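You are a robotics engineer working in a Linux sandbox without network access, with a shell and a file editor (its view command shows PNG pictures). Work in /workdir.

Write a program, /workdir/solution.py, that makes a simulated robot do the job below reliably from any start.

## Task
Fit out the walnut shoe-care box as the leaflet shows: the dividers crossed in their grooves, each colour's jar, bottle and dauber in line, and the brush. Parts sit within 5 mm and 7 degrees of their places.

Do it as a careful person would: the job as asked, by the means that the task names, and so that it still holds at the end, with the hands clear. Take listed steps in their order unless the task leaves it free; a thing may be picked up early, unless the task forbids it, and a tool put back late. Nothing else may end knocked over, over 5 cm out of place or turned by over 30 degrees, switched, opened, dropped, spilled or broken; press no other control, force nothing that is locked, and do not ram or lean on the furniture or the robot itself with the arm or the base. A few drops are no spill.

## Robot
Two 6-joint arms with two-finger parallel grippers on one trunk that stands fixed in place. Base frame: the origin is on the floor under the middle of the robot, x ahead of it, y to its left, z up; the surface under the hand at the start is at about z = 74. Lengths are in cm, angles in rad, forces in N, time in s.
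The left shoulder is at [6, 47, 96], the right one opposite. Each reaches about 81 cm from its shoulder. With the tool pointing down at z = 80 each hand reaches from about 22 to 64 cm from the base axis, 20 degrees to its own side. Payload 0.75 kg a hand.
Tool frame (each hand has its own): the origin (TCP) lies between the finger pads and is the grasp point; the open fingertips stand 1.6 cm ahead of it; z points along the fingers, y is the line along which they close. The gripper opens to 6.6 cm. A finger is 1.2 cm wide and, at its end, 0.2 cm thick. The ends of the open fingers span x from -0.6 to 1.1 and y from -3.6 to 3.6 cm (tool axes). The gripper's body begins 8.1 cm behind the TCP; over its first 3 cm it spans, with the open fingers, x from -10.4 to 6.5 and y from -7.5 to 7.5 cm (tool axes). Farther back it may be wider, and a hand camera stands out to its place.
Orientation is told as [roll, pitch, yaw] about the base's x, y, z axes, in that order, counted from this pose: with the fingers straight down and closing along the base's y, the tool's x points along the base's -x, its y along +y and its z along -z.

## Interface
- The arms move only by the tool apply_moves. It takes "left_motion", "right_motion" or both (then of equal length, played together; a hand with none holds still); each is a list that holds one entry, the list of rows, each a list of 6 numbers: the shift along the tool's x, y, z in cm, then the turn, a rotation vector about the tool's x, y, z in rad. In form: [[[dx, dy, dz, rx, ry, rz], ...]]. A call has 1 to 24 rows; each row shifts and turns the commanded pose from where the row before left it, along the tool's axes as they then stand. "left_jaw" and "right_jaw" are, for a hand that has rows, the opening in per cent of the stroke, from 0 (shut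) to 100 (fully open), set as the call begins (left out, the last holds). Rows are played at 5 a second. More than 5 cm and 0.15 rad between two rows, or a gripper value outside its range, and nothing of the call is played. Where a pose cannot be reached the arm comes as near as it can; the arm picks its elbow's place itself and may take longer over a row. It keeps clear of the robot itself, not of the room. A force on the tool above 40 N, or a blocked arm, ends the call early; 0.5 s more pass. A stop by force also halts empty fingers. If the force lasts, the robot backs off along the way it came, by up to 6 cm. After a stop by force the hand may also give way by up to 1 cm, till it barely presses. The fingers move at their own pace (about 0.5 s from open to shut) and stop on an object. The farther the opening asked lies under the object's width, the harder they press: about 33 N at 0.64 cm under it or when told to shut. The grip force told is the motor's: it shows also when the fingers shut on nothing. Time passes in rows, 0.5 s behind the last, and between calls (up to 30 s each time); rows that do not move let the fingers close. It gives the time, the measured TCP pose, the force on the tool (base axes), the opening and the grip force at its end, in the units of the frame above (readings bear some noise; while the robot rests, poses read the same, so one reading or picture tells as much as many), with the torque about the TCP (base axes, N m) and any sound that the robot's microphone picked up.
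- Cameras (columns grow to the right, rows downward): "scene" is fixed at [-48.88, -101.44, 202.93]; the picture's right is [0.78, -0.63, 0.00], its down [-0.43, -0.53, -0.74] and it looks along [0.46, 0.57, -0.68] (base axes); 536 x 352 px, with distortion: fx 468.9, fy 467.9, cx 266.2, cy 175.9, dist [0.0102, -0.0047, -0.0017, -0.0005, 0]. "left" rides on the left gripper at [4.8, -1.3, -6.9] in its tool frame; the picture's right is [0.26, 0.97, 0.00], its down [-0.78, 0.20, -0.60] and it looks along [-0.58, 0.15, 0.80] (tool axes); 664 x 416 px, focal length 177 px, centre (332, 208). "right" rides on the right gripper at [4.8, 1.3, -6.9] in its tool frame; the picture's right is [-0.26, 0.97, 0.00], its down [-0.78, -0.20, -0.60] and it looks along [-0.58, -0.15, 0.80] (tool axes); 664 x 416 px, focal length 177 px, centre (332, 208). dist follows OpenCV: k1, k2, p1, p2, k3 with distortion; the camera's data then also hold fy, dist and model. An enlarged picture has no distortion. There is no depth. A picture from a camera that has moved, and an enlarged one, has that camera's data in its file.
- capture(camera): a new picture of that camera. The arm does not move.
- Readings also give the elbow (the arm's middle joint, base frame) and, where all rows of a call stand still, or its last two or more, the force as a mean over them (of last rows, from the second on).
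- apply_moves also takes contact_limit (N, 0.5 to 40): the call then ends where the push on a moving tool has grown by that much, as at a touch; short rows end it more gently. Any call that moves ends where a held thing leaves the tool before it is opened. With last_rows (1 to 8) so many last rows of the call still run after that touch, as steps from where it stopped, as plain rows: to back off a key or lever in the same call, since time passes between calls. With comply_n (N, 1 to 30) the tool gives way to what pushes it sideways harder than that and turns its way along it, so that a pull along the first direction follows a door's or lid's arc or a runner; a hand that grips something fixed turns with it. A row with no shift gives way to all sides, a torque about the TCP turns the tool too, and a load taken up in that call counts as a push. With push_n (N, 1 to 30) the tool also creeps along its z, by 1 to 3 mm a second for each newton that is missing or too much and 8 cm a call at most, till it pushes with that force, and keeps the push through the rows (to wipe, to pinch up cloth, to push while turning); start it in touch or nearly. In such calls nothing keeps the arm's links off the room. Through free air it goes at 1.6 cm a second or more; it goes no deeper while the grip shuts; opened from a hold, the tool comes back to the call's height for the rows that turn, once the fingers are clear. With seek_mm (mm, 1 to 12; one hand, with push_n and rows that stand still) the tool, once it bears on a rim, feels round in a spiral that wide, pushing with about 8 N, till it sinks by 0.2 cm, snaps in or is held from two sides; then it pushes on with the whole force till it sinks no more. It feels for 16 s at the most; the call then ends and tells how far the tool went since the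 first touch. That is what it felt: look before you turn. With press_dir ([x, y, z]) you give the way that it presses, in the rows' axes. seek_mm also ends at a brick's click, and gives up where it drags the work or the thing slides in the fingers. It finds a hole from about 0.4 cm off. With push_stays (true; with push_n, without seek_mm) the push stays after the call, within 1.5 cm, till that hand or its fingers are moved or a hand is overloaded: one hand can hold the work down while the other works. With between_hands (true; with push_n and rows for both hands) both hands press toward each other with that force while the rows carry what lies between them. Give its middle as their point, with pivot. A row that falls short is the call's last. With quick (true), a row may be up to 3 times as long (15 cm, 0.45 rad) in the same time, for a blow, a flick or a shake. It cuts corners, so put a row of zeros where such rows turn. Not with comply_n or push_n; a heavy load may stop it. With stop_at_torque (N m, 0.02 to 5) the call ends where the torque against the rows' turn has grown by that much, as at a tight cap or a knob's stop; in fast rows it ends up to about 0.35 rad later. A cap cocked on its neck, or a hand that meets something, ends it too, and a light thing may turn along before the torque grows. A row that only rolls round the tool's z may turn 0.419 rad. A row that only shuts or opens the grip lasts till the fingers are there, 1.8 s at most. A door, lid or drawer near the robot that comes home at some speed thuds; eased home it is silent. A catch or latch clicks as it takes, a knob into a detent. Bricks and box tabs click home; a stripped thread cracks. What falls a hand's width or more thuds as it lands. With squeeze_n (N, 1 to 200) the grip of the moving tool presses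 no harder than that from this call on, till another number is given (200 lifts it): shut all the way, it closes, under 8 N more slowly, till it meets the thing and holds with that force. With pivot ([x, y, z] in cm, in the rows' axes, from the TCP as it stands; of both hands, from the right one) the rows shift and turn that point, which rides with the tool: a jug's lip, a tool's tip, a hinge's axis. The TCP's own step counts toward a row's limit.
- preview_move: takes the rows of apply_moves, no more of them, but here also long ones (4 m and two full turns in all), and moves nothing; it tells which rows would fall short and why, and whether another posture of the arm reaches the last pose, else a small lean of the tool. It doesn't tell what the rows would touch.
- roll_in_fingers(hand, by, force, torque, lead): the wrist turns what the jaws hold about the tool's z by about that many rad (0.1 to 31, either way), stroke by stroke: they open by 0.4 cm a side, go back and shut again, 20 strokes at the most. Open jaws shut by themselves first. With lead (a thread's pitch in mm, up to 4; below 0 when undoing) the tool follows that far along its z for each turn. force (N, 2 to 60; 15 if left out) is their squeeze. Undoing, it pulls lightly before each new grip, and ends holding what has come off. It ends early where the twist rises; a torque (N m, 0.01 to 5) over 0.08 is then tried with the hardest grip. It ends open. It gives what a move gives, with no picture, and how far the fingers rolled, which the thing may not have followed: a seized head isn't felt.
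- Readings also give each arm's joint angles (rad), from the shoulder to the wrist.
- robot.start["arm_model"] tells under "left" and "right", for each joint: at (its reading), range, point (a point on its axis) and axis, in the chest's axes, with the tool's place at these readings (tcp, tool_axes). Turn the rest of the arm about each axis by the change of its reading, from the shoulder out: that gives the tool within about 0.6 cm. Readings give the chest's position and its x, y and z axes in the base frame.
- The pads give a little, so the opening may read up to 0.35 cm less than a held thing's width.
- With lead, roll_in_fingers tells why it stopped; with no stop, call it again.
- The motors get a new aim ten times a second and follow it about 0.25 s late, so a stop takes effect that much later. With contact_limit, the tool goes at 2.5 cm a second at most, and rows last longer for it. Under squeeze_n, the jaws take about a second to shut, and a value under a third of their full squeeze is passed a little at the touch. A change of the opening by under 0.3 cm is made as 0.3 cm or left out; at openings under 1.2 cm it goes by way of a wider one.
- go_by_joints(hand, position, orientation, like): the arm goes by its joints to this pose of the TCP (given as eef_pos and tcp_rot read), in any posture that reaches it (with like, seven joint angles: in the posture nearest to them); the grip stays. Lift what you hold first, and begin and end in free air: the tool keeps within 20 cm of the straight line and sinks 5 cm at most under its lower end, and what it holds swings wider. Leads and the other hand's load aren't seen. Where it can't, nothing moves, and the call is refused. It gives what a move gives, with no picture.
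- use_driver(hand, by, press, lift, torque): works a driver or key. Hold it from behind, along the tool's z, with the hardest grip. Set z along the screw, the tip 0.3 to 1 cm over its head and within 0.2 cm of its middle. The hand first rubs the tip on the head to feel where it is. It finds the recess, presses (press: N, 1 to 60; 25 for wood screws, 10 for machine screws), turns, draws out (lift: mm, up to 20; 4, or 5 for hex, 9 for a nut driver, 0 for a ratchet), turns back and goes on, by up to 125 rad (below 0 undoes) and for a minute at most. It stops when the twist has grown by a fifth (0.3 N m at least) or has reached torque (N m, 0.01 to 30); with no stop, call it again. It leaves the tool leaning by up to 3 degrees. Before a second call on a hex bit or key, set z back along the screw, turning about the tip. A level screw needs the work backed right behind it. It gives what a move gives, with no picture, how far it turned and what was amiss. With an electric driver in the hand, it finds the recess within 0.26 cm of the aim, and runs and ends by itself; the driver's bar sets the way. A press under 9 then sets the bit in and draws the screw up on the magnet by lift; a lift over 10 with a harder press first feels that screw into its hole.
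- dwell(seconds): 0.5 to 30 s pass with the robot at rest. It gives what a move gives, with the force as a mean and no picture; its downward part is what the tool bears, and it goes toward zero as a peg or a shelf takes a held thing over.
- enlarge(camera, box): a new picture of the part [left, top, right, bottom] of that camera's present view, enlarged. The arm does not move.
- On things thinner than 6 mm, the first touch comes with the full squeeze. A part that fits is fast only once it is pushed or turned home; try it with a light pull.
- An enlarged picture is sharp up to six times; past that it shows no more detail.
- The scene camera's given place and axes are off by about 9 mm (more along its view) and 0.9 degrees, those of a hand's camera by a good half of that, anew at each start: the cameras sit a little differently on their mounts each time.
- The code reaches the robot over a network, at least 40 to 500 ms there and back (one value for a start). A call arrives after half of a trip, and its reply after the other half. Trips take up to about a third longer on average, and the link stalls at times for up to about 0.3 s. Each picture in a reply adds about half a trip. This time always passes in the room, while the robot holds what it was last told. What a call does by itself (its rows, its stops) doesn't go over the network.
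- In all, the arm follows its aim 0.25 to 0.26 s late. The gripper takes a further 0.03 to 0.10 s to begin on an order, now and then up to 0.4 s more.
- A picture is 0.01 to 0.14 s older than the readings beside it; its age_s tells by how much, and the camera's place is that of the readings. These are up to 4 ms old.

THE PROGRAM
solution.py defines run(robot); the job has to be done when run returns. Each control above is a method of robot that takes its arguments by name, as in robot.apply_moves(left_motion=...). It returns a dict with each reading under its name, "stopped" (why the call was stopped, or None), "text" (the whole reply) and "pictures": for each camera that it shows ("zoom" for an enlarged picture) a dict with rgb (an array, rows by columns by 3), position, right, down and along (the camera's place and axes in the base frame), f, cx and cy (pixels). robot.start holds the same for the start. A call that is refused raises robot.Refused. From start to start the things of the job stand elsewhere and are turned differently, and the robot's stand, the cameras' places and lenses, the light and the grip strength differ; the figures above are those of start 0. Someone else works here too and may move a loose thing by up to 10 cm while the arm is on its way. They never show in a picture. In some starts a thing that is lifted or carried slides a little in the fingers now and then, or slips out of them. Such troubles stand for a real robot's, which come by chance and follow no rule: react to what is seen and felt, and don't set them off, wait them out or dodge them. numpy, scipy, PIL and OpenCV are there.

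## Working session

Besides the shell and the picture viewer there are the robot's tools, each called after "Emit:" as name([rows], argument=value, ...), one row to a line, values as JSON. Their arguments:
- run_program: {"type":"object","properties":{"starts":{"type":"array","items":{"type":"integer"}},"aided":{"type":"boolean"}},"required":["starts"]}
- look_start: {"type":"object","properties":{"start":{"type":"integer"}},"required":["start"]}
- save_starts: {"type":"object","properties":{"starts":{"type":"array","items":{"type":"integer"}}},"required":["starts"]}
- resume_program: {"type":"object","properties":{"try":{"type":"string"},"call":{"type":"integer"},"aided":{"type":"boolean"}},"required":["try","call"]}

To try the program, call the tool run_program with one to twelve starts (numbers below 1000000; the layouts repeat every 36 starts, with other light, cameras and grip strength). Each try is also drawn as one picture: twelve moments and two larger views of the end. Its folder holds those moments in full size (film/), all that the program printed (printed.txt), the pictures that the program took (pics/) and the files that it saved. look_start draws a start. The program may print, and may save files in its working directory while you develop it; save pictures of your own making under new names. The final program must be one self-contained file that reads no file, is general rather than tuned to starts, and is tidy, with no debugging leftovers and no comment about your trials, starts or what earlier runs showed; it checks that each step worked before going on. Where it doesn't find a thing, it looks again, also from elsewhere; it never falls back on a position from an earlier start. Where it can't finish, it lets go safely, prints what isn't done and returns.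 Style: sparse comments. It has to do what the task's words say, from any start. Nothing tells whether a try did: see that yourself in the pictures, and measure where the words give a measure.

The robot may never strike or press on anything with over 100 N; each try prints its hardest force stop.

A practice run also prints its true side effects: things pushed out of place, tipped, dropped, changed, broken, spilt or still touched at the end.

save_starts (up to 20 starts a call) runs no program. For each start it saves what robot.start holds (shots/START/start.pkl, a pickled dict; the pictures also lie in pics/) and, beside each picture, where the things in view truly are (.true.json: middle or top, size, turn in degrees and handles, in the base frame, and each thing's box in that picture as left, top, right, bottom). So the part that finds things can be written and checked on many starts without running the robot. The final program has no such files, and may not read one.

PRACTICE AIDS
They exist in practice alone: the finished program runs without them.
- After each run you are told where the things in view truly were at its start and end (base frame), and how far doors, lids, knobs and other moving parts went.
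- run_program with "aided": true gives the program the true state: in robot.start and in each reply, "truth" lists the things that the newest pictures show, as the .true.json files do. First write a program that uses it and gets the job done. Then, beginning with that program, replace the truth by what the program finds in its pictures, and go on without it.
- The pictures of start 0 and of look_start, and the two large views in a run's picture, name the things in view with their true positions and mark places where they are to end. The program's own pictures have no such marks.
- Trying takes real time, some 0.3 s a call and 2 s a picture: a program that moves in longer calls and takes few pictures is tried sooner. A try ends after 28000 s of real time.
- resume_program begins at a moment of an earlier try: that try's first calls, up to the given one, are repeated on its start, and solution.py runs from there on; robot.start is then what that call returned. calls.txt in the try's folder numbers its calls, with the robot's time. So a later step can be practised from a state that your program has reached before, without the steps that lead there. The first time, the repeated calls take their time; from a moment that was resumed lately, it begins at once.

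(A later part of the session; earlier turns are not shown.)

```bash
cd /workdir && ls -la . src dev runs && cat build.sh && cat src/a_geometry.py src/b_shapes.py
```

```text
.:
total 92
drwxr-xr-x 10 agent agent  4096 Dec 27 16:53 .
drwxr-xr-x 22 root  root   4096 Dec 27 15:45 ..
drwxr-xr-x  2 agent agent  4096 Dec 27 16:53 __pycache__
-rwxr-xr-x  1 agent agent    92 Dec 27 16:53 build.sh
drwxr-xr-x  2 agent agent  4096 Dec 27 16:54 dev
drwxr-xr-x  2 agent agent  4096 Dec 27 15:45 pics
drwxr-xr-x 25 agent agent  4096 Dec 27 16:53 runs
drwxr-xr-x 38 agent agent  4096 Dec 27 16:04 shots
-rw-r--r--  1 agent agent 45571 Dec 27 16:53 solution.py
drwxr-xr-x  2 agent agent  4096 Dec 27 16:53 src
drwxr-xr-x  3 agent agent  4096 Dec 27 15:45 start0
drwxr-xr-x  2 agent agent  4096 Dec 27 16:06 view

dev:
total 912
drwxr-xr-x  2 agent agent   4096 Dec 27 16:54 .
drwxr-xr-x 10 agent agent   4096 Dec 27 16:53 ..
-rw-r--r--  1 agent agent    256 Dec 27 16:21 Tw.npy
-rw-r--r--  1 agent agent 815421 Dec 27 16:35 boxfits.pkl
-rw-r--r--  1 agent agent   3342 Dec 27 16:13 exp_base.py
-rw-r--r--  1 agent agent    978 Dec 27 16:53 hook.py
-rw-r--r--  1 agent agent   1348 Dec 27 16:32 lib.py
-rw-r--r--  1 agent agent   1413 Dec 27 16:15 m1.py
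-rw-r--r--  1 agent agent   1300 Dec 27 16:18 m2.pkl
-rw-r--r--  1 agent agent   5191 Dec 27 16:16 m2.py
-rw-r--r--  1 agent agent   1772 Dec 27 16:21 m3.py
-rw-r--r--  1 agent agent   2532 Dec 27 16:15 meas.py
-rw-r--r--  1 agent agent   1129 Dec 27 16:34 mounts.pkl
-rw-r--r--  1 agent agent    256 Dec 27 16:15 scene1.npy
-rw-r--r--  1 agent agent    792 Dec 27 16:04 sheet.py
-rw-r--r--  1 agent agent    818 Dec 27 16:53 survey_exp.py
-rw-r--r--  1 agent agent    868 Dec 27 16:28 t1.py
-rw-r--r--  1 agent agent    611 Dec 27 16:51 t10.py
-rw-r--r--  1 agent agent    604 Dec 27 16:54 t11.py
-rw-r--r--  1 agent agent    417 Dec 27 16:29 t2.py
-rw-r--r--  1 agent agent    495 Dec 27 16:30 t3.py
-rw-r--r--  1 agent agent    335 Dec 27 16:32 t4.py
-rw-r--r--  1 agent agent   3760 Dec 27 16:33 t5.py
-rw-r--r--  1 agent agent   1944 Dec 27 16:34 t6.py
-rw-r--r--  1 agent agent   2298 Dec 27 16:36 t7.py
-rw-r--r--  1 agent agent    839 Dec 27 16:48 t8.py
-rw-r--r--  1 agent agent   1733 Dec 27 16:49 t9.py
-rw-r--r--  1 agent agent   1241 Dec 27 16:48 views9.py

runs:
total 100
drwxr-xr-x 25 agent agent 4096 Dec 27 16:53 .
drwxr-xr-x 10 agent agent 4096 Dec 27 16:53 ..
drwxr-xr-x  3 agent agent 4096 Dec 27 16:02 002_start1
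drwxr-xr-x  4 agent agent 4096 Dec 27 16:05 004_start1
drwxr-xr-x  4 agent agent 4096 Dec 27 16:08 005_start13
drwxr-xr-x  4 agent agent 4096 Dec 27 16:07 005_start18
drwxr-xr-x  4 agent agent 4096 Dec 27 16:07 005_start21
drwxr-xr-x  4 agent agent 4096 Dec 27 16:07 005_start24
drwxr-xr-x  4 agent agent 4096 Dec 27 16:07 005_start25
drwxr-xr-x  4 agent agent 4096 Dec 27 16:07 005_start3
drwxr-xr-x  4 agent agent 4096 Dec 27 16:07 005_start34
drwxr-xr-x  4 agent agent 4096 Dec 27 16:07 005_start6
drwxr-xr-x  4 agent agent 4096 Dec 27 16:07 005_start9
drwxr-xr-x  4 agent agent 4096 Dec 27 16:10 006_start1
drwxr-xr-x  4 agent agent 4096 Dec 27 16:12 007_start1
drwxr-xr-x  4 agent agent 4096 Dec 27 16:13 008_start1
drwxr-xr-x  4 agent agent 4096 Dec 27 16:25 009_start1
drwxr-xr-x  4 agent agent 4096 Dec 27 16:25 009_start22
drwxr-xr-x  4 agent agent 4096 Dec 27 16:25 009_start7
drwxr-xr-x  4 agent agent 4096 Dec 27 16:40 010_start1
drwxr-xr-x  4 agent agent 4096 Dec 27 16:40 010_start7
drwxr-xr-x  4 agent agent 4096 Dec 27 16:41 011_start7
drwxr-xr-x  4 agent agent 4096 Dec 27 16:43 012_start7
drwxr-xr-x  4 agent agent 4096 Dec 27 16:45 013_start7
drwxr-xr-x  4 agent agent 4096 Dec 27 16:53 014_start0

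src:
total 60
drwxr-xr-x  2 agent agent  4096 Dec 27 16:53 .
drwxr-xr-x 10 agent agent  4096 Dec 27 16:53 ..
-rw-r--r--  1 agent agent  2528 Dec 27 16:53 a_geometry.py
-rw-r--r--  1 agent agent 11114 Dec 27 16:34 b_shapes.py
-rw-r--r--  1 agent agent  9910 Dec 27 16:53 c_vision.py
-rw-r--r--  1 agent agent  9670 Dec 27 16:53 d_arm.py
-rw-r--r--  1 agent agent 10553 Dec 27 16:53 e_world.py
#!/bin/bash
cd /workdir; cat src/*.py "$@" > solution.py; python3 -m py_compile solution.py
"""Fits out the shoe-care box: dividers, jars, bottles, daubers, brush. Lengths in cm."""
import itertools
import math

import cv2
import numpy as np
from scipy.spatial.transform import Rotation

TABLE = 74.0
UP = np.array([0.0, 0.0, 1.0])
DOWN_TOOL = np.diag([-1.0, 1.0, -1.0])
HANDS = ("left", "right")
RNG = np.random.default_rng(0)


# ---------------------------------------------------------------- geometry

def unit(v):
    v = np.asarray(v, float)
    return v / np.maximum(np.linalg.norm(v, axis=-1, keepdims=True), 1e-12)


def turn(w):
    return Rotation.from_rotvec(w).as_matrix()


def turn_of(R):
    return Rotation.from_matrix(R).as_rotvec()


def pose(p=(0, 0, 0), R=None):
    T = np.eye(4)
    T[:3, 3] = p
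    if R is not None:
        T[:3, :3] = R
    return T


def planar(x, y, z, yaw):
    return pose((x, y, z), turn([0, 0, yaw]))


def inv(T):
    out = np.zeros_like(T)
    Rt = np.swapaxes(T[..., :3, :3], -1, -2)
    out[..., :3, :3] = Rt
    out[..., :3, 3] = -(Rt @ T[..., :3, 3:])[..., 0]
    out[..., 3, 3] = 1
    return out


def carry(T, X):
    return np.asarray(X, float) @ np.swapaxes(T[..., :3, :3], -1, -2) + (T[..., None, :3, 3] if T.ndim > 2 else T[:3, 3])


def shifted(T, d):
    out = T.copy()
    out[..., :3, 3] += d
    return out


def about(point, w, shift=(0, 0, 0)):
    R = turn(w)
    return pose(np.asarray(point) - R @ point + shift, R)


def gap(A, B):
    """Shift and turn, in base axes, that lead from pose A to pose B."""
    return np.r_[B[:3, 3] - A[:3, 3], turn_of(B[:3, :3] @ A[:3, :3].T)]


def between(A, B, t):
    d = gap(A, B) * t
    return pose(A[:3, 3] + d[:3], turn(d[3:]) @ A[:3, :3])


def heading(v):
    return math.atan2(v[1], v[0])


def tool_pose(p, azimuth, lean=0.0, roll=0.0):
    return pose(p, turn([0, 0, azimuth]) @ turn([0, -lean, 0]) @ DOWN_TOOL @ turn([0, 0, roll]))


class Freedom:
    """Small motions about a centre that a pose is unsure by: shift and turn, one standard deviation a column."""

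    def __init__(self, centre, basis):
        self.centre, self.basis = np.asarray(centre, float), basis

    def motion(self, a):
        d = self.basis @ a
        return about(self.centre, d[3:], d[:3])

    def flow(self, X):
        return np.cross(self.basis[3:].T[None], (X - self.centre)[:, None]) + self.basis[:3].T[None]


def loose(centre, shifts, turns, axes=np.eye(3)):
    sizes = np.r_[np.broadcast_to(shifts, 3), np.broadcast_to(turns, 3)]
    return Freedom(centre, (np.kron(np.eye(2), axes) * sizes)[:, sizes > 0])


# ---------------------------------------------------------------- shapes

MATERIALS = ("walnut", "felt", "pine", "beech", "red", "brown", "blue", "black", "white", "finger")


class Shape:
    """Sampled edges for the fitting, and blocks and cylinders for hiding and for clearance."""

    def __init__(self):
        self.rows, self.cones = [], []
        self.blocks, self.cylinders = [], []
        self.table = None

    def edge(self, P, Q, na, nb, material, step=0.35, concave=False):
        P, Q, na, nb = np.array(P, float), np.array(Q, float), unit(na), unit(nb)
        n = max(1, round(np.linalg.norm(Q - P) / step))
        sign = 1 if concave else -1
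        sa, sb = sign * unit(nb - na * (na @ nb)), sign * unit(na - nb * (na @ nb))
        for t in (np.arange(n) + 0.5) / n:
            self.rows.append(np.r_[P + t * (Q - P), na, nb, sa, sb, MATERIALS.index(material)])

    def rim(self, outline, level, normal, material, axes=np.eye(3), step=0.35):
        """Edges between a flat face and its walls; the solid lies left of the outline."""
        for P, Q in zip(outline, outline[1:] + outline[:1]):
            out = np.array([Q[1] - P[1], P[0] - Q[0], 0])
            self.edge(axes @ (*P, level), axes @ (*Q, level), axes @ (0, 0, normal), axes @ out, material, step)

    def corners(self, outline, lo, hi, material, axes=np.eye(3), step=0.35):
        for O, P, Q in zip(outline[-1:] + outline[:-1], outline, outline[1:] + outline[:1]):
            na, nb = np.array([P[1] - O[1], O[0] - P[0], 0]), np.array([Q[1] - P[1], P[0] - Q[0], 0])
            if np.cross(na, nb)[2] > 0:
                self.edge(axes @ (*P, lo), axes @ (*P, hi), axes @ na, axes @ nb, material, step)

    def lathe(self, profile, materials):
        """A turned body from (radius, height) points, listed from the foot to the top."""
        flat = [unit([z1 - z0, r0 - r1]) for (r0, z0), (r1, z1) in zip(profile, profile[1:])]
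        for i, material in enumerate(materials):
            (r0, z0), (r1, z1) = profile[i:i + 2]
            if material is None:
                continue
            if abs(z1 - z0) > 0.25:
                self.cones.append((r0, z0, r1, z1, MATERIALS.index(material)))
            if i and flat[i - 1][0] * flat[i][1] - flat[i - 1][1] * flat[i][0] > 0.1:
                for a in np.linspace(0, 2 * np.pi, int(12 + 14 * r0), endpoint=False):
                    e = np.array([math.cos(a), math.sin(a), 0])
                    na, nb = (e * n[0] + UP * n[1] for n in flat[i - 1:i + 1])
                    self.edge(e * r0 + UP * z0, e * r0 + UP * z0, na, nb, material)

    def edges(self, eye, up):
        """Points, tangents, inward directions and materials of the edges that show from the eye."""
        if self.table is None:
            self.table = np.array(self.rows)
        X, na, nb, sa, sb = (self.table[:, i:i + 3] for i in range(0, 15, 3))
        sight = unit(eye - X)
        fa, fb = (na * sight).sum(1) > 0.02, (nb * sight).sum(1) > 0.02
        lit = (na - nb) @ up
        use_a = fa & (~fb | (lit > 0.55))
        use_b = fb & (~fa | (lit < -0.55))
        keep = use_a | use_b
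        inward = np.where(use_a[:, None], sa, sb)
        parts = [np.c_[X, unit(np.cross(na, nb)), inward, self.table[:, 15]][keep]]
        reach, facing = max(math.hypot(eye[0], eye[1]), 1e-6), heading(eye)
        for r0, z0, r1, z1, material in self.cones:
            slope = (r1 - r0) / (z1 - z0)
            cos = (r0 + slope * (eye[2] - z0)) / reach
            if abs(cos) >= 1:
                continue
            n = max(2, round((z1 - z0) / 0.25))
            z = z0 + (z1 - z0) * (np.arange(n) + 0.5) / n
            for a in (facing + math.acos(cos), facing - math.acos(cos)):
                e = np.array([math.cos(a), math.sin(a), 0])
                rest = np.tile(np.r_[unit(e * slope + UP), -e, material], (n, 1))
                parts.append(np.c_[np.outer(r0 + slope * (z - z0), e) + np.outer(z, UP), rest])
        E = np.concatenate(parts)
        return E[~self.hides(E[:, :3], eye, -0.03)]

    def hides(self, X, eye, grow=0.0):
        d = eye - X
        d = np.where(np.abs(d) < 1e-9, 1e-9, d)
        hidden = np.zeros(len(X), bool)
        for lo, hi in self.blocks:
            t0, t1 = (np.subtract(lo, grow) - X) / d, (np.add(hi, grow) - X) / d
            near, far = np.minimum(t0, t1).max(1), np.maximum(t0, t1).min(1)
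            hidden |= (near < far) & (far > 0) & (near < 1)
        for r, z0, z1 in self.cylinders:
            a, b = (d[:, :2] ** 2).sum(1), (d[:, :2] * X[:, :2]).sum(1)
            root = np.sqrt(np.maximum(b * b - a * ((X[:, :2] ** 2).sum(1) - (r + grow) ** 2), 0))
            t0, t1 = (z0 - grow - X[:, 2]) / d[:, 2], (z1 + grow - X[:, 2]) / d[:, 2]
            near = np.maximum((-b - root) / a, np.minimum(t0, t1))
            far = np.minimum((-b + root) / a, np.maximum(t0, t1))
            hidden |= (near < far) & (far > 0) & (near < 1)
        return hidden

    def distance(self, X):
        best = np.full(X.shape[:-1], 99.0)
        for lo, hi in self.blocks:
            d = np.maximum(np.subtract(lo, X), X - hi)
            best = np.minimum(best, np.linalg.norm(np.maximum(d, 0), axis=-1) + np.minimum(d.max(-1), 0))
        if self.cylinders:
            radius = np.hypot(X[..., 0], X[..., 1])
            for r, z0, z1 in self.cylinders:
                a, b = radius - r, np.maximum(z0 - X[..., 2], X[..., 2] - z1)
                best = np.minimum(best, np.hypot(np.maximum(a, 0), np.maximum(b, 0)) + np.minimum(np.maximum(a, b), 0))
        return best


def rectangle(x0, x1, y0, y1):
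    return [(x0, y0), (x1, y0), (x1, y1), (x0, y1)]


# The box's frame: x towards the rail with the holes, y away from the brush bay, z from the table.
RIM, FLOOR = 4.4, 1.0
COLOURS = ("black", "brown", "red", "blue")
COLUMNS = (11.45, 5.65, -0.15, -5.95)
GROOVES = (8.55, 2.75, -3.05)
CROSS = (-1.1, 2.75)
JAR_ROW, BOTTLE_ROW, HOLE_ROW, BAY = -4.0, 1.8, 6.2, -11.85


def box_shape():
    s = Shape()
    outer, bay = rectangle(-7.6, 7.6, -15.05, 15.05), rectangle(-7.0, 7.0, -14.25, -9.45)
    g, x = 0.36, CROSS[0]
    well = [(-6.6, -8.55), (x - g, -8.55), (x - g, -8.95), (x + g, -8.95), (x + g, -8.55), (4.4, -8.55)]
    for y in GROOVES[::-1]:
        well += [(4.4, y - g), (4.8, y - g), (4.8, y + g), (4.4, y + g)]
    well += [(4.4, 14.05), (x + g, 14.05), (x + g, 14.45), (x - g, 14.45), (x - g, 14.05), (-6.6, 14.05)]
    for y in GROOVES:
        well += [(-6.6, y + g), (-7.0, y + g), (-7.0, y - g), (-6.6, y - g)]
    holes = [[(HOLE_ROW + 0.66 * math.cos(a), y - 0.66 * math.sin(a)) for a in np.arange(16) * np.pi / 8] for y in COLUMNS]
    for outline in [outer, well[::-1], bay[::-1]] + holes:
        s.rim(outline, RIM, 1, "walnut", step=0.3)
    s.corners(outer, 1.0, RIM, "walnut")
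    for outline in (rectangle(-6.6, 4.4, -8.55, 14.05), rectangle(-7.0, 4.4, -14.25, -9.45)):
        for P, Q in zip(outline, outline[1:] + outline[:1]):
            s.edge((*P, 1.06), (*Q, 1.06), UP, (P[1] - Q[1], Q[0] - P[0], 0), "felt", 0.4, concave=True)
    s.blocks = [((-7.6, -15.05, 0), (7.6, 15.05, FLOOR)), ((-7.6, -15.05, 0), (7.6, -14.25, RIM)),
                ((-7.6, -15.05, 0), (-7.0, 15.05, RIM)), ((7.0, -15.05, 0), (7.6, 15.05, RIM)),
                ((-7.0, 14.45, 0), (7.0, 15.05, RIM)), ((-7.0, -9.45, 0), (7.0, -8.95, RIM)),
                ((4.8, -9.0, 0), (7.0, 14.5, RIM))]
    for y in COLUMNS:
        s.blocks += [((-7.0, y - 2.54, 0), (-6.6, y + 2.54, RIM)), ((4.4, y - 2.54, 0), (4.8, y + 2.54, RIM))]
    for x in (JAR_ROW, BOTTLE_ROW):
        s.blocks += [((x - 2.54, 14.05, 0), (x + 2.54, 14.45, RIM)), ((x - 2.54, -8.95, 0), (x + 2.54, -8.55, RIM))]
    return s


def divider_shape(long):
    s = Shape()
    half = 11.65 if long else 5.85
    outline = [(-half, 0)]
    if not long:
        outline += [(-0.36, 0), (-0.36, 1.75), (0.36, 1.75), (0.36, 0)]
    outline += [(half, 0), (half, 3.4)]
    if long:
        for x in (5.8, 0, -5.8):
            outline += [(x + 0.36, 3.4), (x + 0.36, 1.65), (x - 0.36, 1.65), (x - 0.36, 3.4)]
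    outline += [(-half, 3.4)]
    axes = np.array([[1.0, 0, 0], [0, 0, -1], [0, 1, 0]])
    s.rim(outline, 0.3, 1, "pine", axes, 0.25)
    s.rim(outline, -0.3, -1, "pine", axes, 0.25)
    s.corners(outline, -0.3, 0.3, "pine", axes, 0.1)
    if long:
        s.blocks = [((-half, -0.3, 0), (half, 0.3, 1.65))]
        s.blocks += [((a, -0.3, 0), (b, 0.3, 3.4)) for a, b in ((-half, -6.16), (-5.44, -0.36), (0.36, 5.44), (6.16, half))]
    else:
        s.blocks = [((-half, -0.3, 1.75), (half, 0.3, 3.4)), ((-half, -0.3, 0), (-0.36, 0.3, 3.4)), ((0.36, -0.3, 0), (half, 0.3, 3.4))]
    return s


def jar_shape(colour):
    s = Shape()
    s.lathe([(0, 0), (2.1, 0), (2.3, 0.25), (2.3, 3.35), (2.05, 3.7), (2.05, 5.3), (0, 5.3)], [colour] * 6)
    s.cylinders = [(2.28, 0.2, 3.35), (2.04, 0, 5.3)]
    return s


def bottle_shape(colour):
    s = Shape()
    s.lathe([(0, 0), (2.05, 0), (2.25, 0.25), (2.25, 5.0), (1.75, 5.85), (1.15, 6.35), (1.15, 8.4), (0, 8.4)],
            [colour] * 5 + ["white"] * 2)
    s.cylinders = [(2.23, 0.2, 5.0), (1.73, 0, 5.85), (1.14, 0, 8.4)]
    return s


def dauber_shape(colour):
    s = Shape()
    s.lathe([(0, 0), (0.55, 0), (0.55, 7.3), (0.62, 8.1), (1.08, 8.9), (1.08, 9.7), (0.7, 10.4), (0, 10.4)],
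            [colour, colour, None, colour, colour, colour, colour])
    s.cylinders = [(0.54, 0, 10.4), (1.06, 8.9, 9.7), (0.69, 8.3, 10.4)]
    return s


def brush_shape():
    s = Shape()
    outline = [(cx + 1.3 * math.cos(a), cy + 1.3 * math.sin(a))
               for k, (cx, cy) in enumerate(((5.0, 0.5), (-5.0, 0.5), (-5.0, -0.5), (5.0, -0.5)))
               for a in (k + np.arange(4) / 3) * np.pi / 2]
    s.rim(outline, 4.9, 1, "beech")
    s.rim(outline, 3.1, -1, "beech")
    s.corners(outline, 3.1, 4.9, "beech")
    s.blocks = [((-5.0, -1.8, 3.1), (5.0, 1.8, 4.9)), ((-6.3, -0.5, 3.1), (6.3, 0.5, 4.9)), ((-5.8, -1.4, 0), (5.8, 1.4, 4.9))]
    return s


# The fingers' middle lies beside the TCP by PAD along the tool's x; their ends are TIP ahead of it.
PAD, TIP = 0.25, 1.6


def finger_shape(side, opening):
    s = Shape()
    ring = [[np.array([PAD + x, side * (opening / 2 + y), TIP - d]) for x, y in
             ((0.5 + 0.227 * d, 0.02 + 0.088 * d), (0.5 + 0.227 * d, 0.1 + 0.389 * d),
              (-0.5 - 0.326 * d, 0.1 + 0.389 * d), (-0.5 - 0.326 * d, 0.02 + 0.088 * d))] for d in (0, 3)]
    normals = [unit(side * np.cross(ring[1][i] - ring[0][i], ring[0][(i + 1) % 4] - ring[0][i])) for i in range(4)]
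    for i in range(4):
        s.edge(ring[0][i], ring[1][i], normals[i - 1], normals[i], "finger", 0.15)
        s.edge(ring[0][i], ring[0][(i + 1) % 4], normals[i], UP, "finger", 0.06)
    return s


def finger_hull(side, opening):
    points = [(PAD + sx * w, side * (opening / 2 + y), z) for sx in (-1, 1)
              for w, ys, z in ((0.6, (-0.07, 0.2), TIP + 0.08), (2.3, (0.3, 2.75), -3.5), (2.5, (0.3, 3.3), -5.0)) for y in ys]
    return np.array(points + [(1.0, side * (opening / 2 + 9), -6.0), (-3.0, side * (opening / 2 + 0.3), -8.0)])
```

```bash
cd /workdir && cat src/c_vision.py src/d_arm.py
```

```text
# ---------------------------------------------------------------- pictures and fitting

TABLE_COLOUR = np.array([135.0, 145.0, 152.0])
# Shades of each material beside a table of the colour above, and the leeway of their hue.
SHADES = {
    "walnut": ([(120, 85, 72), (85, 58, 46), (55, 38, 25), (30, 22, 17)], 0.10),
    "felt": ([(45, 90, 58), (25, 55, 35), (65, 110, 80)], 0.13),
    "pine": ([(235, 210, 160), (190, 160, 112), (150, 120, 80), (100, 78, 48)], 0.075),
    "beech": ([(240, 185, 120), (190, 140, 85), (135, 95, 55)], 0.075),
    "red": ([(195, 70, 85), (150, 40, 55), (95, 20, 28)], 0.15),
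    "brown": ([(200, 130, 90), (150, 85, 45), (95, 52, 25)], 0.11),
    "blue": ([(75, 110, 200), (35, 65, 150), (20, 38, 90)], 0.14),
    "black": ([(72, 76, 82), (40, 42, 45), (18, 19, 20)], 0.09),
    "white": ([(250, 250, 250), (190, 190, 188), (145, 145, 142)], 0.06),
    "bright pine": ([(235, 210, 160), (275, 250, 200)], 0.07),
    "table": ([(135, 145, 152), (105, 112, 117)], 0.05),
    "finger": ([(38, 39, 41), (20, 21, 22), (8, 8, 8)], 0.12),
}


def hue_space(rgb):
    c = np.log(np.asarray(rgb, np.float32) + 20)
    return np.stack([c[..., 0] - c[..., 1], c[..., 2] - c[..., 1], c.mean(-1)], -1)


def sample(image, uv):
    uv = np.ascontiguousarray(uv, np.float32)
    flat = uv.reshape(-1, 2)
    padded = np.zeros((-(-len(flat) // 512) * 512, 2), np.float32)
    padded[:len(flat)] = flat
    out = cv2.remap(image, padded.reshape(-1, 512, 2), None, cv2.INTER_LINEAR, borderMode=cv2.BORDER_CONSTANT)
    return out.reshape(-1, *image.shape[2:])[:len(flat)].reshape(uv.shape[:-1] + image.shape[2:])


def table_colour(rgb, free, leeway):
    """The commonest greyish colour of a picture."""
    pixels = cv2.blur(rgb, (3, 3))[::3, ::3][free[::3, ::3] > 0]
    d = hue_space(pixels) - hue_space(TABLE_COLOUR)
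    fair = (np.abs(d[:, :2]).max(1) < leeway) & (np.abs(d[:, 2]) < 0.5)
    if fair.sum() < 300:
        return None
    pixels, d = pixels[fair], d[fair] / (0.025, 0.025, 0.15)
    seeds = d[::max(1, len(d) // 150)]
    weights = np.exp(-0.5 * ((d[None, ::4] - seeds[:, None]) ** 2).sum(-1))
    best = weights[weights.sum(1).argmax()]
    return best @ pixels[::4] / best.sum()


class View:
    """A picture, colour-balanced, with the camera's pose and the parts that the fingers leave free."""

    def __init__(self, picture, camera, gain, covers=()):
        self.camera, self.f = camera, picture["f"]
        self.centre = np.array([picture["cx"], picture["cy"]]) - 0.5
        self.rgb = cv2.GaussianBlur(picture["rgb"].astype(np.float32), (0, 0), 0.6) * np.float32(gain)
        free = np.zeros(self.rgb.shape[:2], np.uint8)
        free[3:-3, 3:-3] = 1
        free[max(0, int(self.centre[1] + 0.85 * self.f)):] = 0
        for points in covers:
            local = self.local(points)
            local[:, 2] = np.maximum(local[:, 2], 0.3)
            hull = cv2.convexHull((self.centre + self.f * local[:, :2] / local[:, 2:]).astype(np.int32))
            cv2.fillConvexPoly(free, hull, 0)
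        self.free = free.astype(np.float32)
        self.maps, self.hues = {}, None

    @property
    def eye(self):
        return self.camera[:3, 3]

    def local(self, X):
        return (X - self.eye) @ self.camera[:3, :3]

    def project(self, X):
        c = self.local(X)
        return np.where(c[..., 2:] > 0.5, self.centre + self.f * c[..., :2] / np.maximum(c[..., 2:], 0.5), -1e4)

    def sees(self, X):
        return sample(self.free, self.project(X)) > 0.99

    def likeness(self, material):
        if material not in self.maps:
            if self.hues is None:
                self.hues = hue_space(self.rgb)
            shades, leeway = SHADES[material]
            scale = np.float32([1 / leeway, 1 / leeway, 1 / 0.25])
            nearest = np.min([cv2.transform(cv2.pow(cv2.transform(self.hues, np.c_[np.diag(scale), -scale * s]), 2),
                                            np.ones((1, 3))) for s in hue_space(shades)], axis=0)
            self.maps[material] = 1 / (1 + (nearest / 4) ** 2)
        return self.maps[material]


class Edges:
    """The model's edges in one view, with the picture's evidence along each edge point's normal."""

    def __init__(self, view, shape, T, freedom, reach, blockers, most):
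        E = shape.edges(carry(inv(T), view.eye), T[2, :3])
        X = carry(T, E[:, :3])
        keep = view.sees(X)
        for other, where in blockers:
            back = inv(where)
            keep &= ~other.hides(carry(back, X), carry(back, view.eye), -0.02)
        self.share = keep.mean() if len(keep) else 0.0
        keep = np.flatnonzero(keep)
        keep = keep[np.linspace(0, len(keep) - 1, min(most, len(keep))).astype(int)]
        E, X = E[keep], X[keep]
        self.count = len(X)
        if not self.count:
            return
        uv = view.project(X)
        along = unit(view.project(X + 0.01 * E[:, 3:6] @ T[:3, :3].T) - uv)
        normal = along[:, ::-1] * (1, -1)
        inward = view.project(X + 0.01 * E[:, 6:9] @ T[:3, :3].T) - uv
        normal *= np.where((normal * inward).sum(1) > 0, -1, 1)[:, None]
        moved = view.project(X[:, None] + 0.01 * freedom.flow(X))
        self.slope = ((moved - uv[:, None]) * normal[:, None]).sum(-1) / 0.01
        self.pixel = view.local(X)[:, 2] / view.f
        self.points, self.uv, self.normal = X, uv, normal
        half = int(np.clip(reach * np.percentile(np.linalg.norm(self.slope, axis=1), 90), 4, 90)) + 3
        self.offsets = np.arange(-half, half + 1.0)
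        line = uv[:, None] + normal[:, None] * self.offsets[:, None]
        profile = sum(sample(view.rgb, line + along[:, None] * k) for k in (-1.2, 0, 1.2)) / 3
        step = np.linalg.norm(np.roll(profile, -1, 1) - np.roll(profile, 1, 1), axis=2)
        before, after = np.roll(step, 1, 1), np.roll(step, -1, 1)
        peak = (step > before) & (step >= after) & (np.roll(sample(view.free, line), -1, 1) > 0.99)
        peak[:, :2] = peak[:, -2:] = False
        self.exact = self.offsets + 0.5 * (before - after) / np.minimum(before - 2 * step + after, -1e-6) * peak
        contrast = (step / (profile.mean(2) + 35)) ** 2
        inside = np.zeros_like(step)
        for m in np.unique(E[:, 9]).astype(int):
            rows = E[:, 9] == m
            inside[rows] = sample(view.likeness(MATERIALS[m]), line[rows])
        inner, outer = np.maximum(np.roll(inside, 1, 1), np.roll(inside, 2, 1)), np.roll(inside, -2, 1)
        self.weight = peak * contrast / (contrast + 0.015) * inner * (1 - 0.3 * outer)

    def votes(self, blur):
        spread = np.exp(-0.5 * (np.arange(-int(3 * blur) - 1, int(3 * blur) + 2) / blur) ** 2)
        return np.minimum(cv2.filter2D(self.weight.astype(np.float32), -1, spread[None], borderType=cv2.BORDER_CONSTANT),
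                          cv2.dilate(self.weight.astype(np.float32), np.ones((1, 2 * int(2 * blur) + 3))))

    def match(self, a, width):
        d = self.exact - (self.slope @ a)[:, None]
        fit = self.weight * np.exp(-0.5 * (d / width) ** 2)
        k = np.arange(self.count), fit.argmax(1)
        return d[k], fit[k]


class Fit:
    def __init__(self, motion, score, count, share, information):
        self.motion, self.score, self.count, self.share, self.information = motion, score, count, share, information


def search(sets, size, samples=1500):
    """Coarse alignment: a shrinking cloud of trial motions votes on the edge evidence."""
    cloud = RNG.normal(size=(samples, size)) * 1.1
    total = sum(e.count for e in sets)
    for _ in range(7):
        spread = np.linalg.cholesky(np.cov(cloud.T).reshape(size, size) + 1e-8 * np.eye(size))
        score = -0.004 * (cloud ** 2).sum(1)
        for e in sets:
            blur = max(0.9, 0.22 * np.median(np.linalg.norm(e.slope @ spread, axis=1)))
            at = np.clip(np.rint(cloud @ e.slope.T - e.offsets[0]).astype(int), 0, len(e.offsets) - 1)
            score += e.votes(blur)[np.arange(e.count), at].sum(1) / total
        elite = cloud[np.argsort(-score)[:samples // 25]]
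        jitter = np.linalg.cholesky(np.cov(elite.T).reshape(size, size) + 1e-8 * np.eye(size))
        cloud = elite[RNG.integers(len(elite), size=samples)] + 0.5 * RNG.normal(size=(samples, size)) @ jitter.T
        cloud[0] = elite[0]
    return cloud[0]


def fit(sights, freedom, blockers=(), coarse=True):
    """Moves the shapes in sights, a list of (view, shape, pose), as one body onto the pictures' edges."""
    size = freedom.basis.shape[1]
    a = np.zeros(size)

    def gather(reach, most):
        D = freedom.motion(a)
        here = Freedom(carry(D, freedom.centre), freedom.basis)
        sets = [Edges(view, shape, D @ T, here, reach, blockers, most) for view, shape, T in sights]
        return [e for e in sets if e.count]

    for reach in ((3.0, 1.0) if coarse else ()):
        sets = gather(reach, max(60, 260 // len(sights)))
        if sum(e.count for e in sets) < 8:
            return Fit(np.eye(4), 0.0, 0, 0.0, np.eye(size))
        for e in sets:
            e.slope *= reach / 3
        a = a + search(sets, size) * reach / 3
    for widths in ((2.5, 2.0, 1.5, 1.5), (1.5, 1.2, 1.0, 1.0)):
        sets = gather(0.3, 900)
        if sum(e.count for e in sets) < 8:
            return Fit(np.eye(4), 0.0, 0, 0.0, np.eye(size))
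        step = np.zeros(size)
        for width in widths:
            H, g, found = np.eye(size), -(a + step), 0.0
            for e in sets:
                d, w = e.match(step, width * np.maximum(1, 0.035 / e.pixel)[:, None])
                found += w.sum()
                w = w / (1.0 + (0.05 / e.pixel) ** 2)
                H += e.slope.T @ (e.slope * w[:, None])
                g += e.slope.T @ (w * d)
            step = step + np.linalg.solve(H, g)
        a = a + step
    count = sum(e.count for e in sets)
    return Fit(freedom.motion(a), found / count, count, max(e.share for e in sets), H)


# ---------------------------------------------------------------- arms

JOINTS = [0, 1, 3, 4, 5, 6]
LINK_TO_TOOL = np.array([[0.0, 0, 1], [0, 1, 0], [-1, 0, 0]])
STRAIGHTEST = 0.25
OPEN = 6.6


def spin(axis, angle):
    R = np.zeros(np.shape(angle) + (3, 3))
    i, j = (axis + 1) % 3, (axis + 2) % 3
    R[..., axis, axis] = 1
    R[..., i, i] = R[..., j, j] = np.cos(angle)
    R[..., j, i] = np.sin(angle)
    R[..., i, j] = -np.sin(angle)
    return R


class Linkage:
    """Closed-form kinematics in the angles waist, shoulder, elbow bend, forearm roll, wrist pitch, roll."""

    def __init__(self, model, chest):
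        points = carry(chest, np.array(model["point"])[JOINTS])
        tool = chest @ pose(model["tcp"], Rotation.from_matrix(np.array(model["tool_axes"]).T).as_matrix())
        self.shoulder = points[1]
        self.upper, self.fore = np.linalg.norm(points[2] - points[1]), np.linalg.norm(points[4] - points[2])
        self.hand = np.linalg.norm(tool[:3, 3] - points[4])
        c, _ = self.solve(tool)
        fore = spin(2, c[0]) @ spin(1, c[1] + c[2])
        axes = [UP, fore[:, 1], fore[:, 1], fore[:, 0], (fore @ spin(0, c[3]))[:, 1], tool[:3, 2]]
        self.sign = np.sign((np.array(model["axis"])[JOINTS] @ chest[:3, :3].T * axes).sum(1))
        self.zero = c - self.sign * np.array(model["at"])[JOINTS]
        self.low, self.high = np.sort(np.array(model["range"])[JOINTS].T * self.sign + self.zero, axis=0)

    def forward(self, c):
        c = np.asarray(c, float)
        upper = spin(2, c[..., 0]) @ spin(1, c[..., 1])
        fore = upper @ spin(1, c[..., 2])
        hand = fore @ spin(0, c[..., 3]) @ spin(1, c[..., 4]) @ spin(0, c[..., 5])
        T = np.zeros(c.shape[:-1] + (4, 4))
        T[..., :3, :3], T[..., 3, 3] = hand @ LINK_TO_TOOL, 1
        T[..., :3, 3] = self.shoulder + self.upper * upper[..., 0] + self.fore * fore[..., 0] + self.hand * hand[..., 0]
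        return T

    def solve(self, T):
        """The angles for a pose, and by how much the arm falls short of it."""
        w = T[..., :3, 3] - self.hand * T[..., :3, 2] - self.shoulder
        radius, reach = np.hypot(w[..., 0], w[..., 1]), np.linalg.norm(w, axis=-1)
        a, b = self.upper, self.fore
        bend = np.arccos(np.clip((reach ** 2 - a * a - b * b) / (2 * a * b), -1, math.cos(STRAIGHTEST)))
        short = np.maximum(reach - np.sqrt(a * a + b * b + 2 * a * b * np.cos(bend)), 0)
        waist = np.arctan2(w[..., 1], w[..., 0])
        lift = -np.arctan2(w[..., 2], radius) - np.arctan2(b * np.sin(bend), a + b * np.cos(bend))
        M = np.swapaxes(spin(2, waist) @ spin(1, lift + bend), -1, -2) @ T[..., :3, :3] @ LINK_TO_TOOL.T
        return np.stack([waist, lift, bend, np.arctan2(M[..., 1, 0], -M[..., 2, 0]),
                         np.arccos(np.clip(M[..., 0, 0], -1, 1)), np.arctan2(M[..., 0, 1], M[..., 0, 2])], -1), short


def picture_pose(picture):
    axes = np.array([picture["right"], picture["down"], picture["along"]]).T
    return pose(picture["position"], Rotation.from_matrix(axes).as_matrix())


class Stopped(Exception):
    """A move ended early."""


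class Arm:
    """One arm: its calibration, and moves that allow for the friction in its joints."""

    def __init__(self, robot, hand):
        self.robot, self.hand = robot, hand
        start = robot.start
        self.links = Linkage(start["arm_model"][hand], pose(start["chest position"], np.array(start["chest axes"]).T))
        self.side = np.sign(self.links.shoulder[1])
        self.error = np.zeros(12)  # joint offsets, the fingers' shift, the camera's turn
        self.lag = {1: np.array([2.5, 13, 7, 2, 3, 2]) / 1000, -1: np.array([-2.5, -30, -7, -2, -3, -2]) / 1000}
        self.way = np.ones(6, int)
        self.aim = self.command = self.mount = self.cast = None
        self.level = 150.0
        self.jaw = OPEN
        self.note(start)

    def note(self, reply):
        self.reply = reply
        R = Rotation.from_euler("xyz", reply[self.hand + "_tcp_rot"]).as_matrix() @ DOWN_TOOL
        self.reading = pose(reply[self.hand + "_eef_pos"], R)
        self.opening = reply[self.hand + "_opening"]

    def true_pose(self, c, error=None):
        error = self.error if error is None else error
        return self.links.forward(c + error[:6]) @ pose(error[6:9])

    def camera(self, c, error=None):
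        error = self.error if error is None else error
        return self.true_pose(c, error) @ about((PAD, 0, TIP), error[9:]) @ self.mount

    def angles(self, T):
        c, short = self.links.solve(T @ pose(-self.error[6:9]))
        return c - self.error[:6], short

    @property
    def now(self):
        return self.links.solve(self.reading)[0]

    @property
    def tool(self):
        return self.true_pose(self.now)

    def strain(self, T):
        """How awkward poses are for this arm; infinite where it can't take them."""
        c, short = self.angles(T)
        fair = (short < 1e-6) & (c > self.links.low + 0.05).all(-1) & (c < self.links.high - 0.05).all(-1)
        fair &= (c[..., 2] > 0.36) & (c[..., 4] > 0.3) & (np.abs(c[..., 3]) < 1.9)
        cost = (8 * np.maximum(0.95 - c[..., 2], 0) ** 2 + 6 * np.maximum(0.7 - c[..., 4], 0) ** 2
                + 0.3 * c[..., 3] ** 2 + 0.04 * c[..., 5] ** 2 + np.maximum(c[..., 2] - 2, 0) ** 2)
        return np.where(fair, cost, np.inf)

    def load(self, c):
        """The shoulder's friction in lifting grows with the arm's reach."""
        reach = self.links.upper * math.cos(c[1]) + self.links.fore * math.cos(c[1] + c[2])
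        return np.array([1, max(0.3, (reach - 12) / 42), 1, 1, 1, 1])

    def lead(self, c, way):
        return np.where(way > 0, self.lag[1], self.lag[-1] * self.load(c))

    def sync(self, c):
        """Goes to the angles by an absolute order, after which the commanded pose is known again."""
        T = self.links.forward(c)
        like = np.insert((c - self.links.zero) * self.links.sign, 2, 0.0)
        angles = np.round(Rotation.from_matrix(T[:3, :3] @ DOWN_TOOL).as_euler("xyz"), 2)
        T = pose(np.round(T[:3, 3], 1), Rotation.from_euler("xyz", angles).as_matrix() @ DOWN_TOOL)
        self.note(self.robot.go_by_joints(hand=self.hand, position=T[:3, 3].tolist(), orientation=angles.tolist(), like=like.tolist()))
        self.command, self.aim = T, np.array(c)

    def play(self, poses, **options):
        """Sends commanded poses, one a row."""
        for first in range(0, len(poses), 24):
            rows, before = [], self.command
            for T in poses[first:first + 24]:
                step = inv(before) @ T
                rows.append(np.r_[step[:3, 3], turn_of(step[:3, :3])].tolist())
                before = T
            orders = {self.hand + "_motion": [rows], self.hand + "_jaw": float(np.clip(self.jaw / OPEN * 100, 0, 100))}
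            self.note(self.robot.apply_moves(**orders, **options))
            self.command = before
            if self.reply["stopped"]:
                self.aim = self.now
                self.command = self.links.forward(self.aim)
                raise Stopped(self.reply["stopped"])

    def follow(self, path, pace=4.0, learn=True):
        """Moves through a list of angles; each joint's command runs ahead of it by what its friction takes."""
        poses, here, before = [], self.now, self.command
        moved = np.zeros(6, bool)
        for goal in path:
            ends = self.links.forward(np.array([here, goal]))
            d = gap(*ends)
            length = max(np.linalg.norm(d[:3]), 32 * np.linalg.norm(d[3:]), 25 * np.abs(goal - here).max())
            moved = np.abs(goal - here) > 0.0015
            self.way = np.where(moved, np.sign(goal - here), self.way).astype(int)
            count = max(1, math.ceil(length / pace))
            marks = np.arange(1, count + 1) / count
            if count > 2:
                marks = np.r_[marks[0] / 3, marks[:-1], 1 - marks[0] / 3, 1]
            for t in marks:
                c = here + t * (goal - here)
                T = self.links.forward(c + self.lead(c, self.way))
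                d = gap(before, T)
                parts = math.ceil(max(np.linalg.norm(d[:3]) / 4.8, np.linalg.norm(d[3:]) / 0.145, 1e-9))
                poses += [between(before, T, (k + 1) / parts) for k in range(parts)]
                before = T
            here = goal
        self.play(poses + [before])
        self.aim = here
        if learn:
            miss = np.clip(here - self.now, -0.02, 0.02) * moved * (0.7, 0.8, 0.6, 0.4, 0.4, 0.4)
            for way, scale in ((1, 1), (-1, self.load(here))):
                lag = self.lag[way] + np.where(self.way == way, miss / scale, 0)
                self.lag[way] = way * np.clip(way * lag, -0.004, (0.012, 0.06, 0.025, 0.012, 0.012, 0.012))

    def glide(self, *poses, pace=2.5, learn=True):
        """Moves the tool along straight lines through true poses."""
        path, here = [], self.tool
        for T in poses:
            count = max(1, math.ceil(np.linalg.norm(T[:3, 3] - here[:3, 3]) / pace))
            path += [self.angles(between(here, T, (k + 1) / count))[0] for k in range(count)]
            here = T
        self.follow(path, 4.0, learn)

    def miss(self, T, point=(PAD, 0, 1.0)):
        return carry(T, point) - carry(self.tool, point)

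    def settle(self, T, across=0.12, height=0.2, point=(PAD, 0, 1.0), tries=4):
        for _ in range(tries):
            d = self.miss(T, point)
            if math.hypot(d[0], d[1]) < across and abs(d[2]) < height:
                return
            self.follow([self.angles(T)[0]])

    def grip(self, width):
        self.jaw = width
        self.play([self.command] * 3)
```

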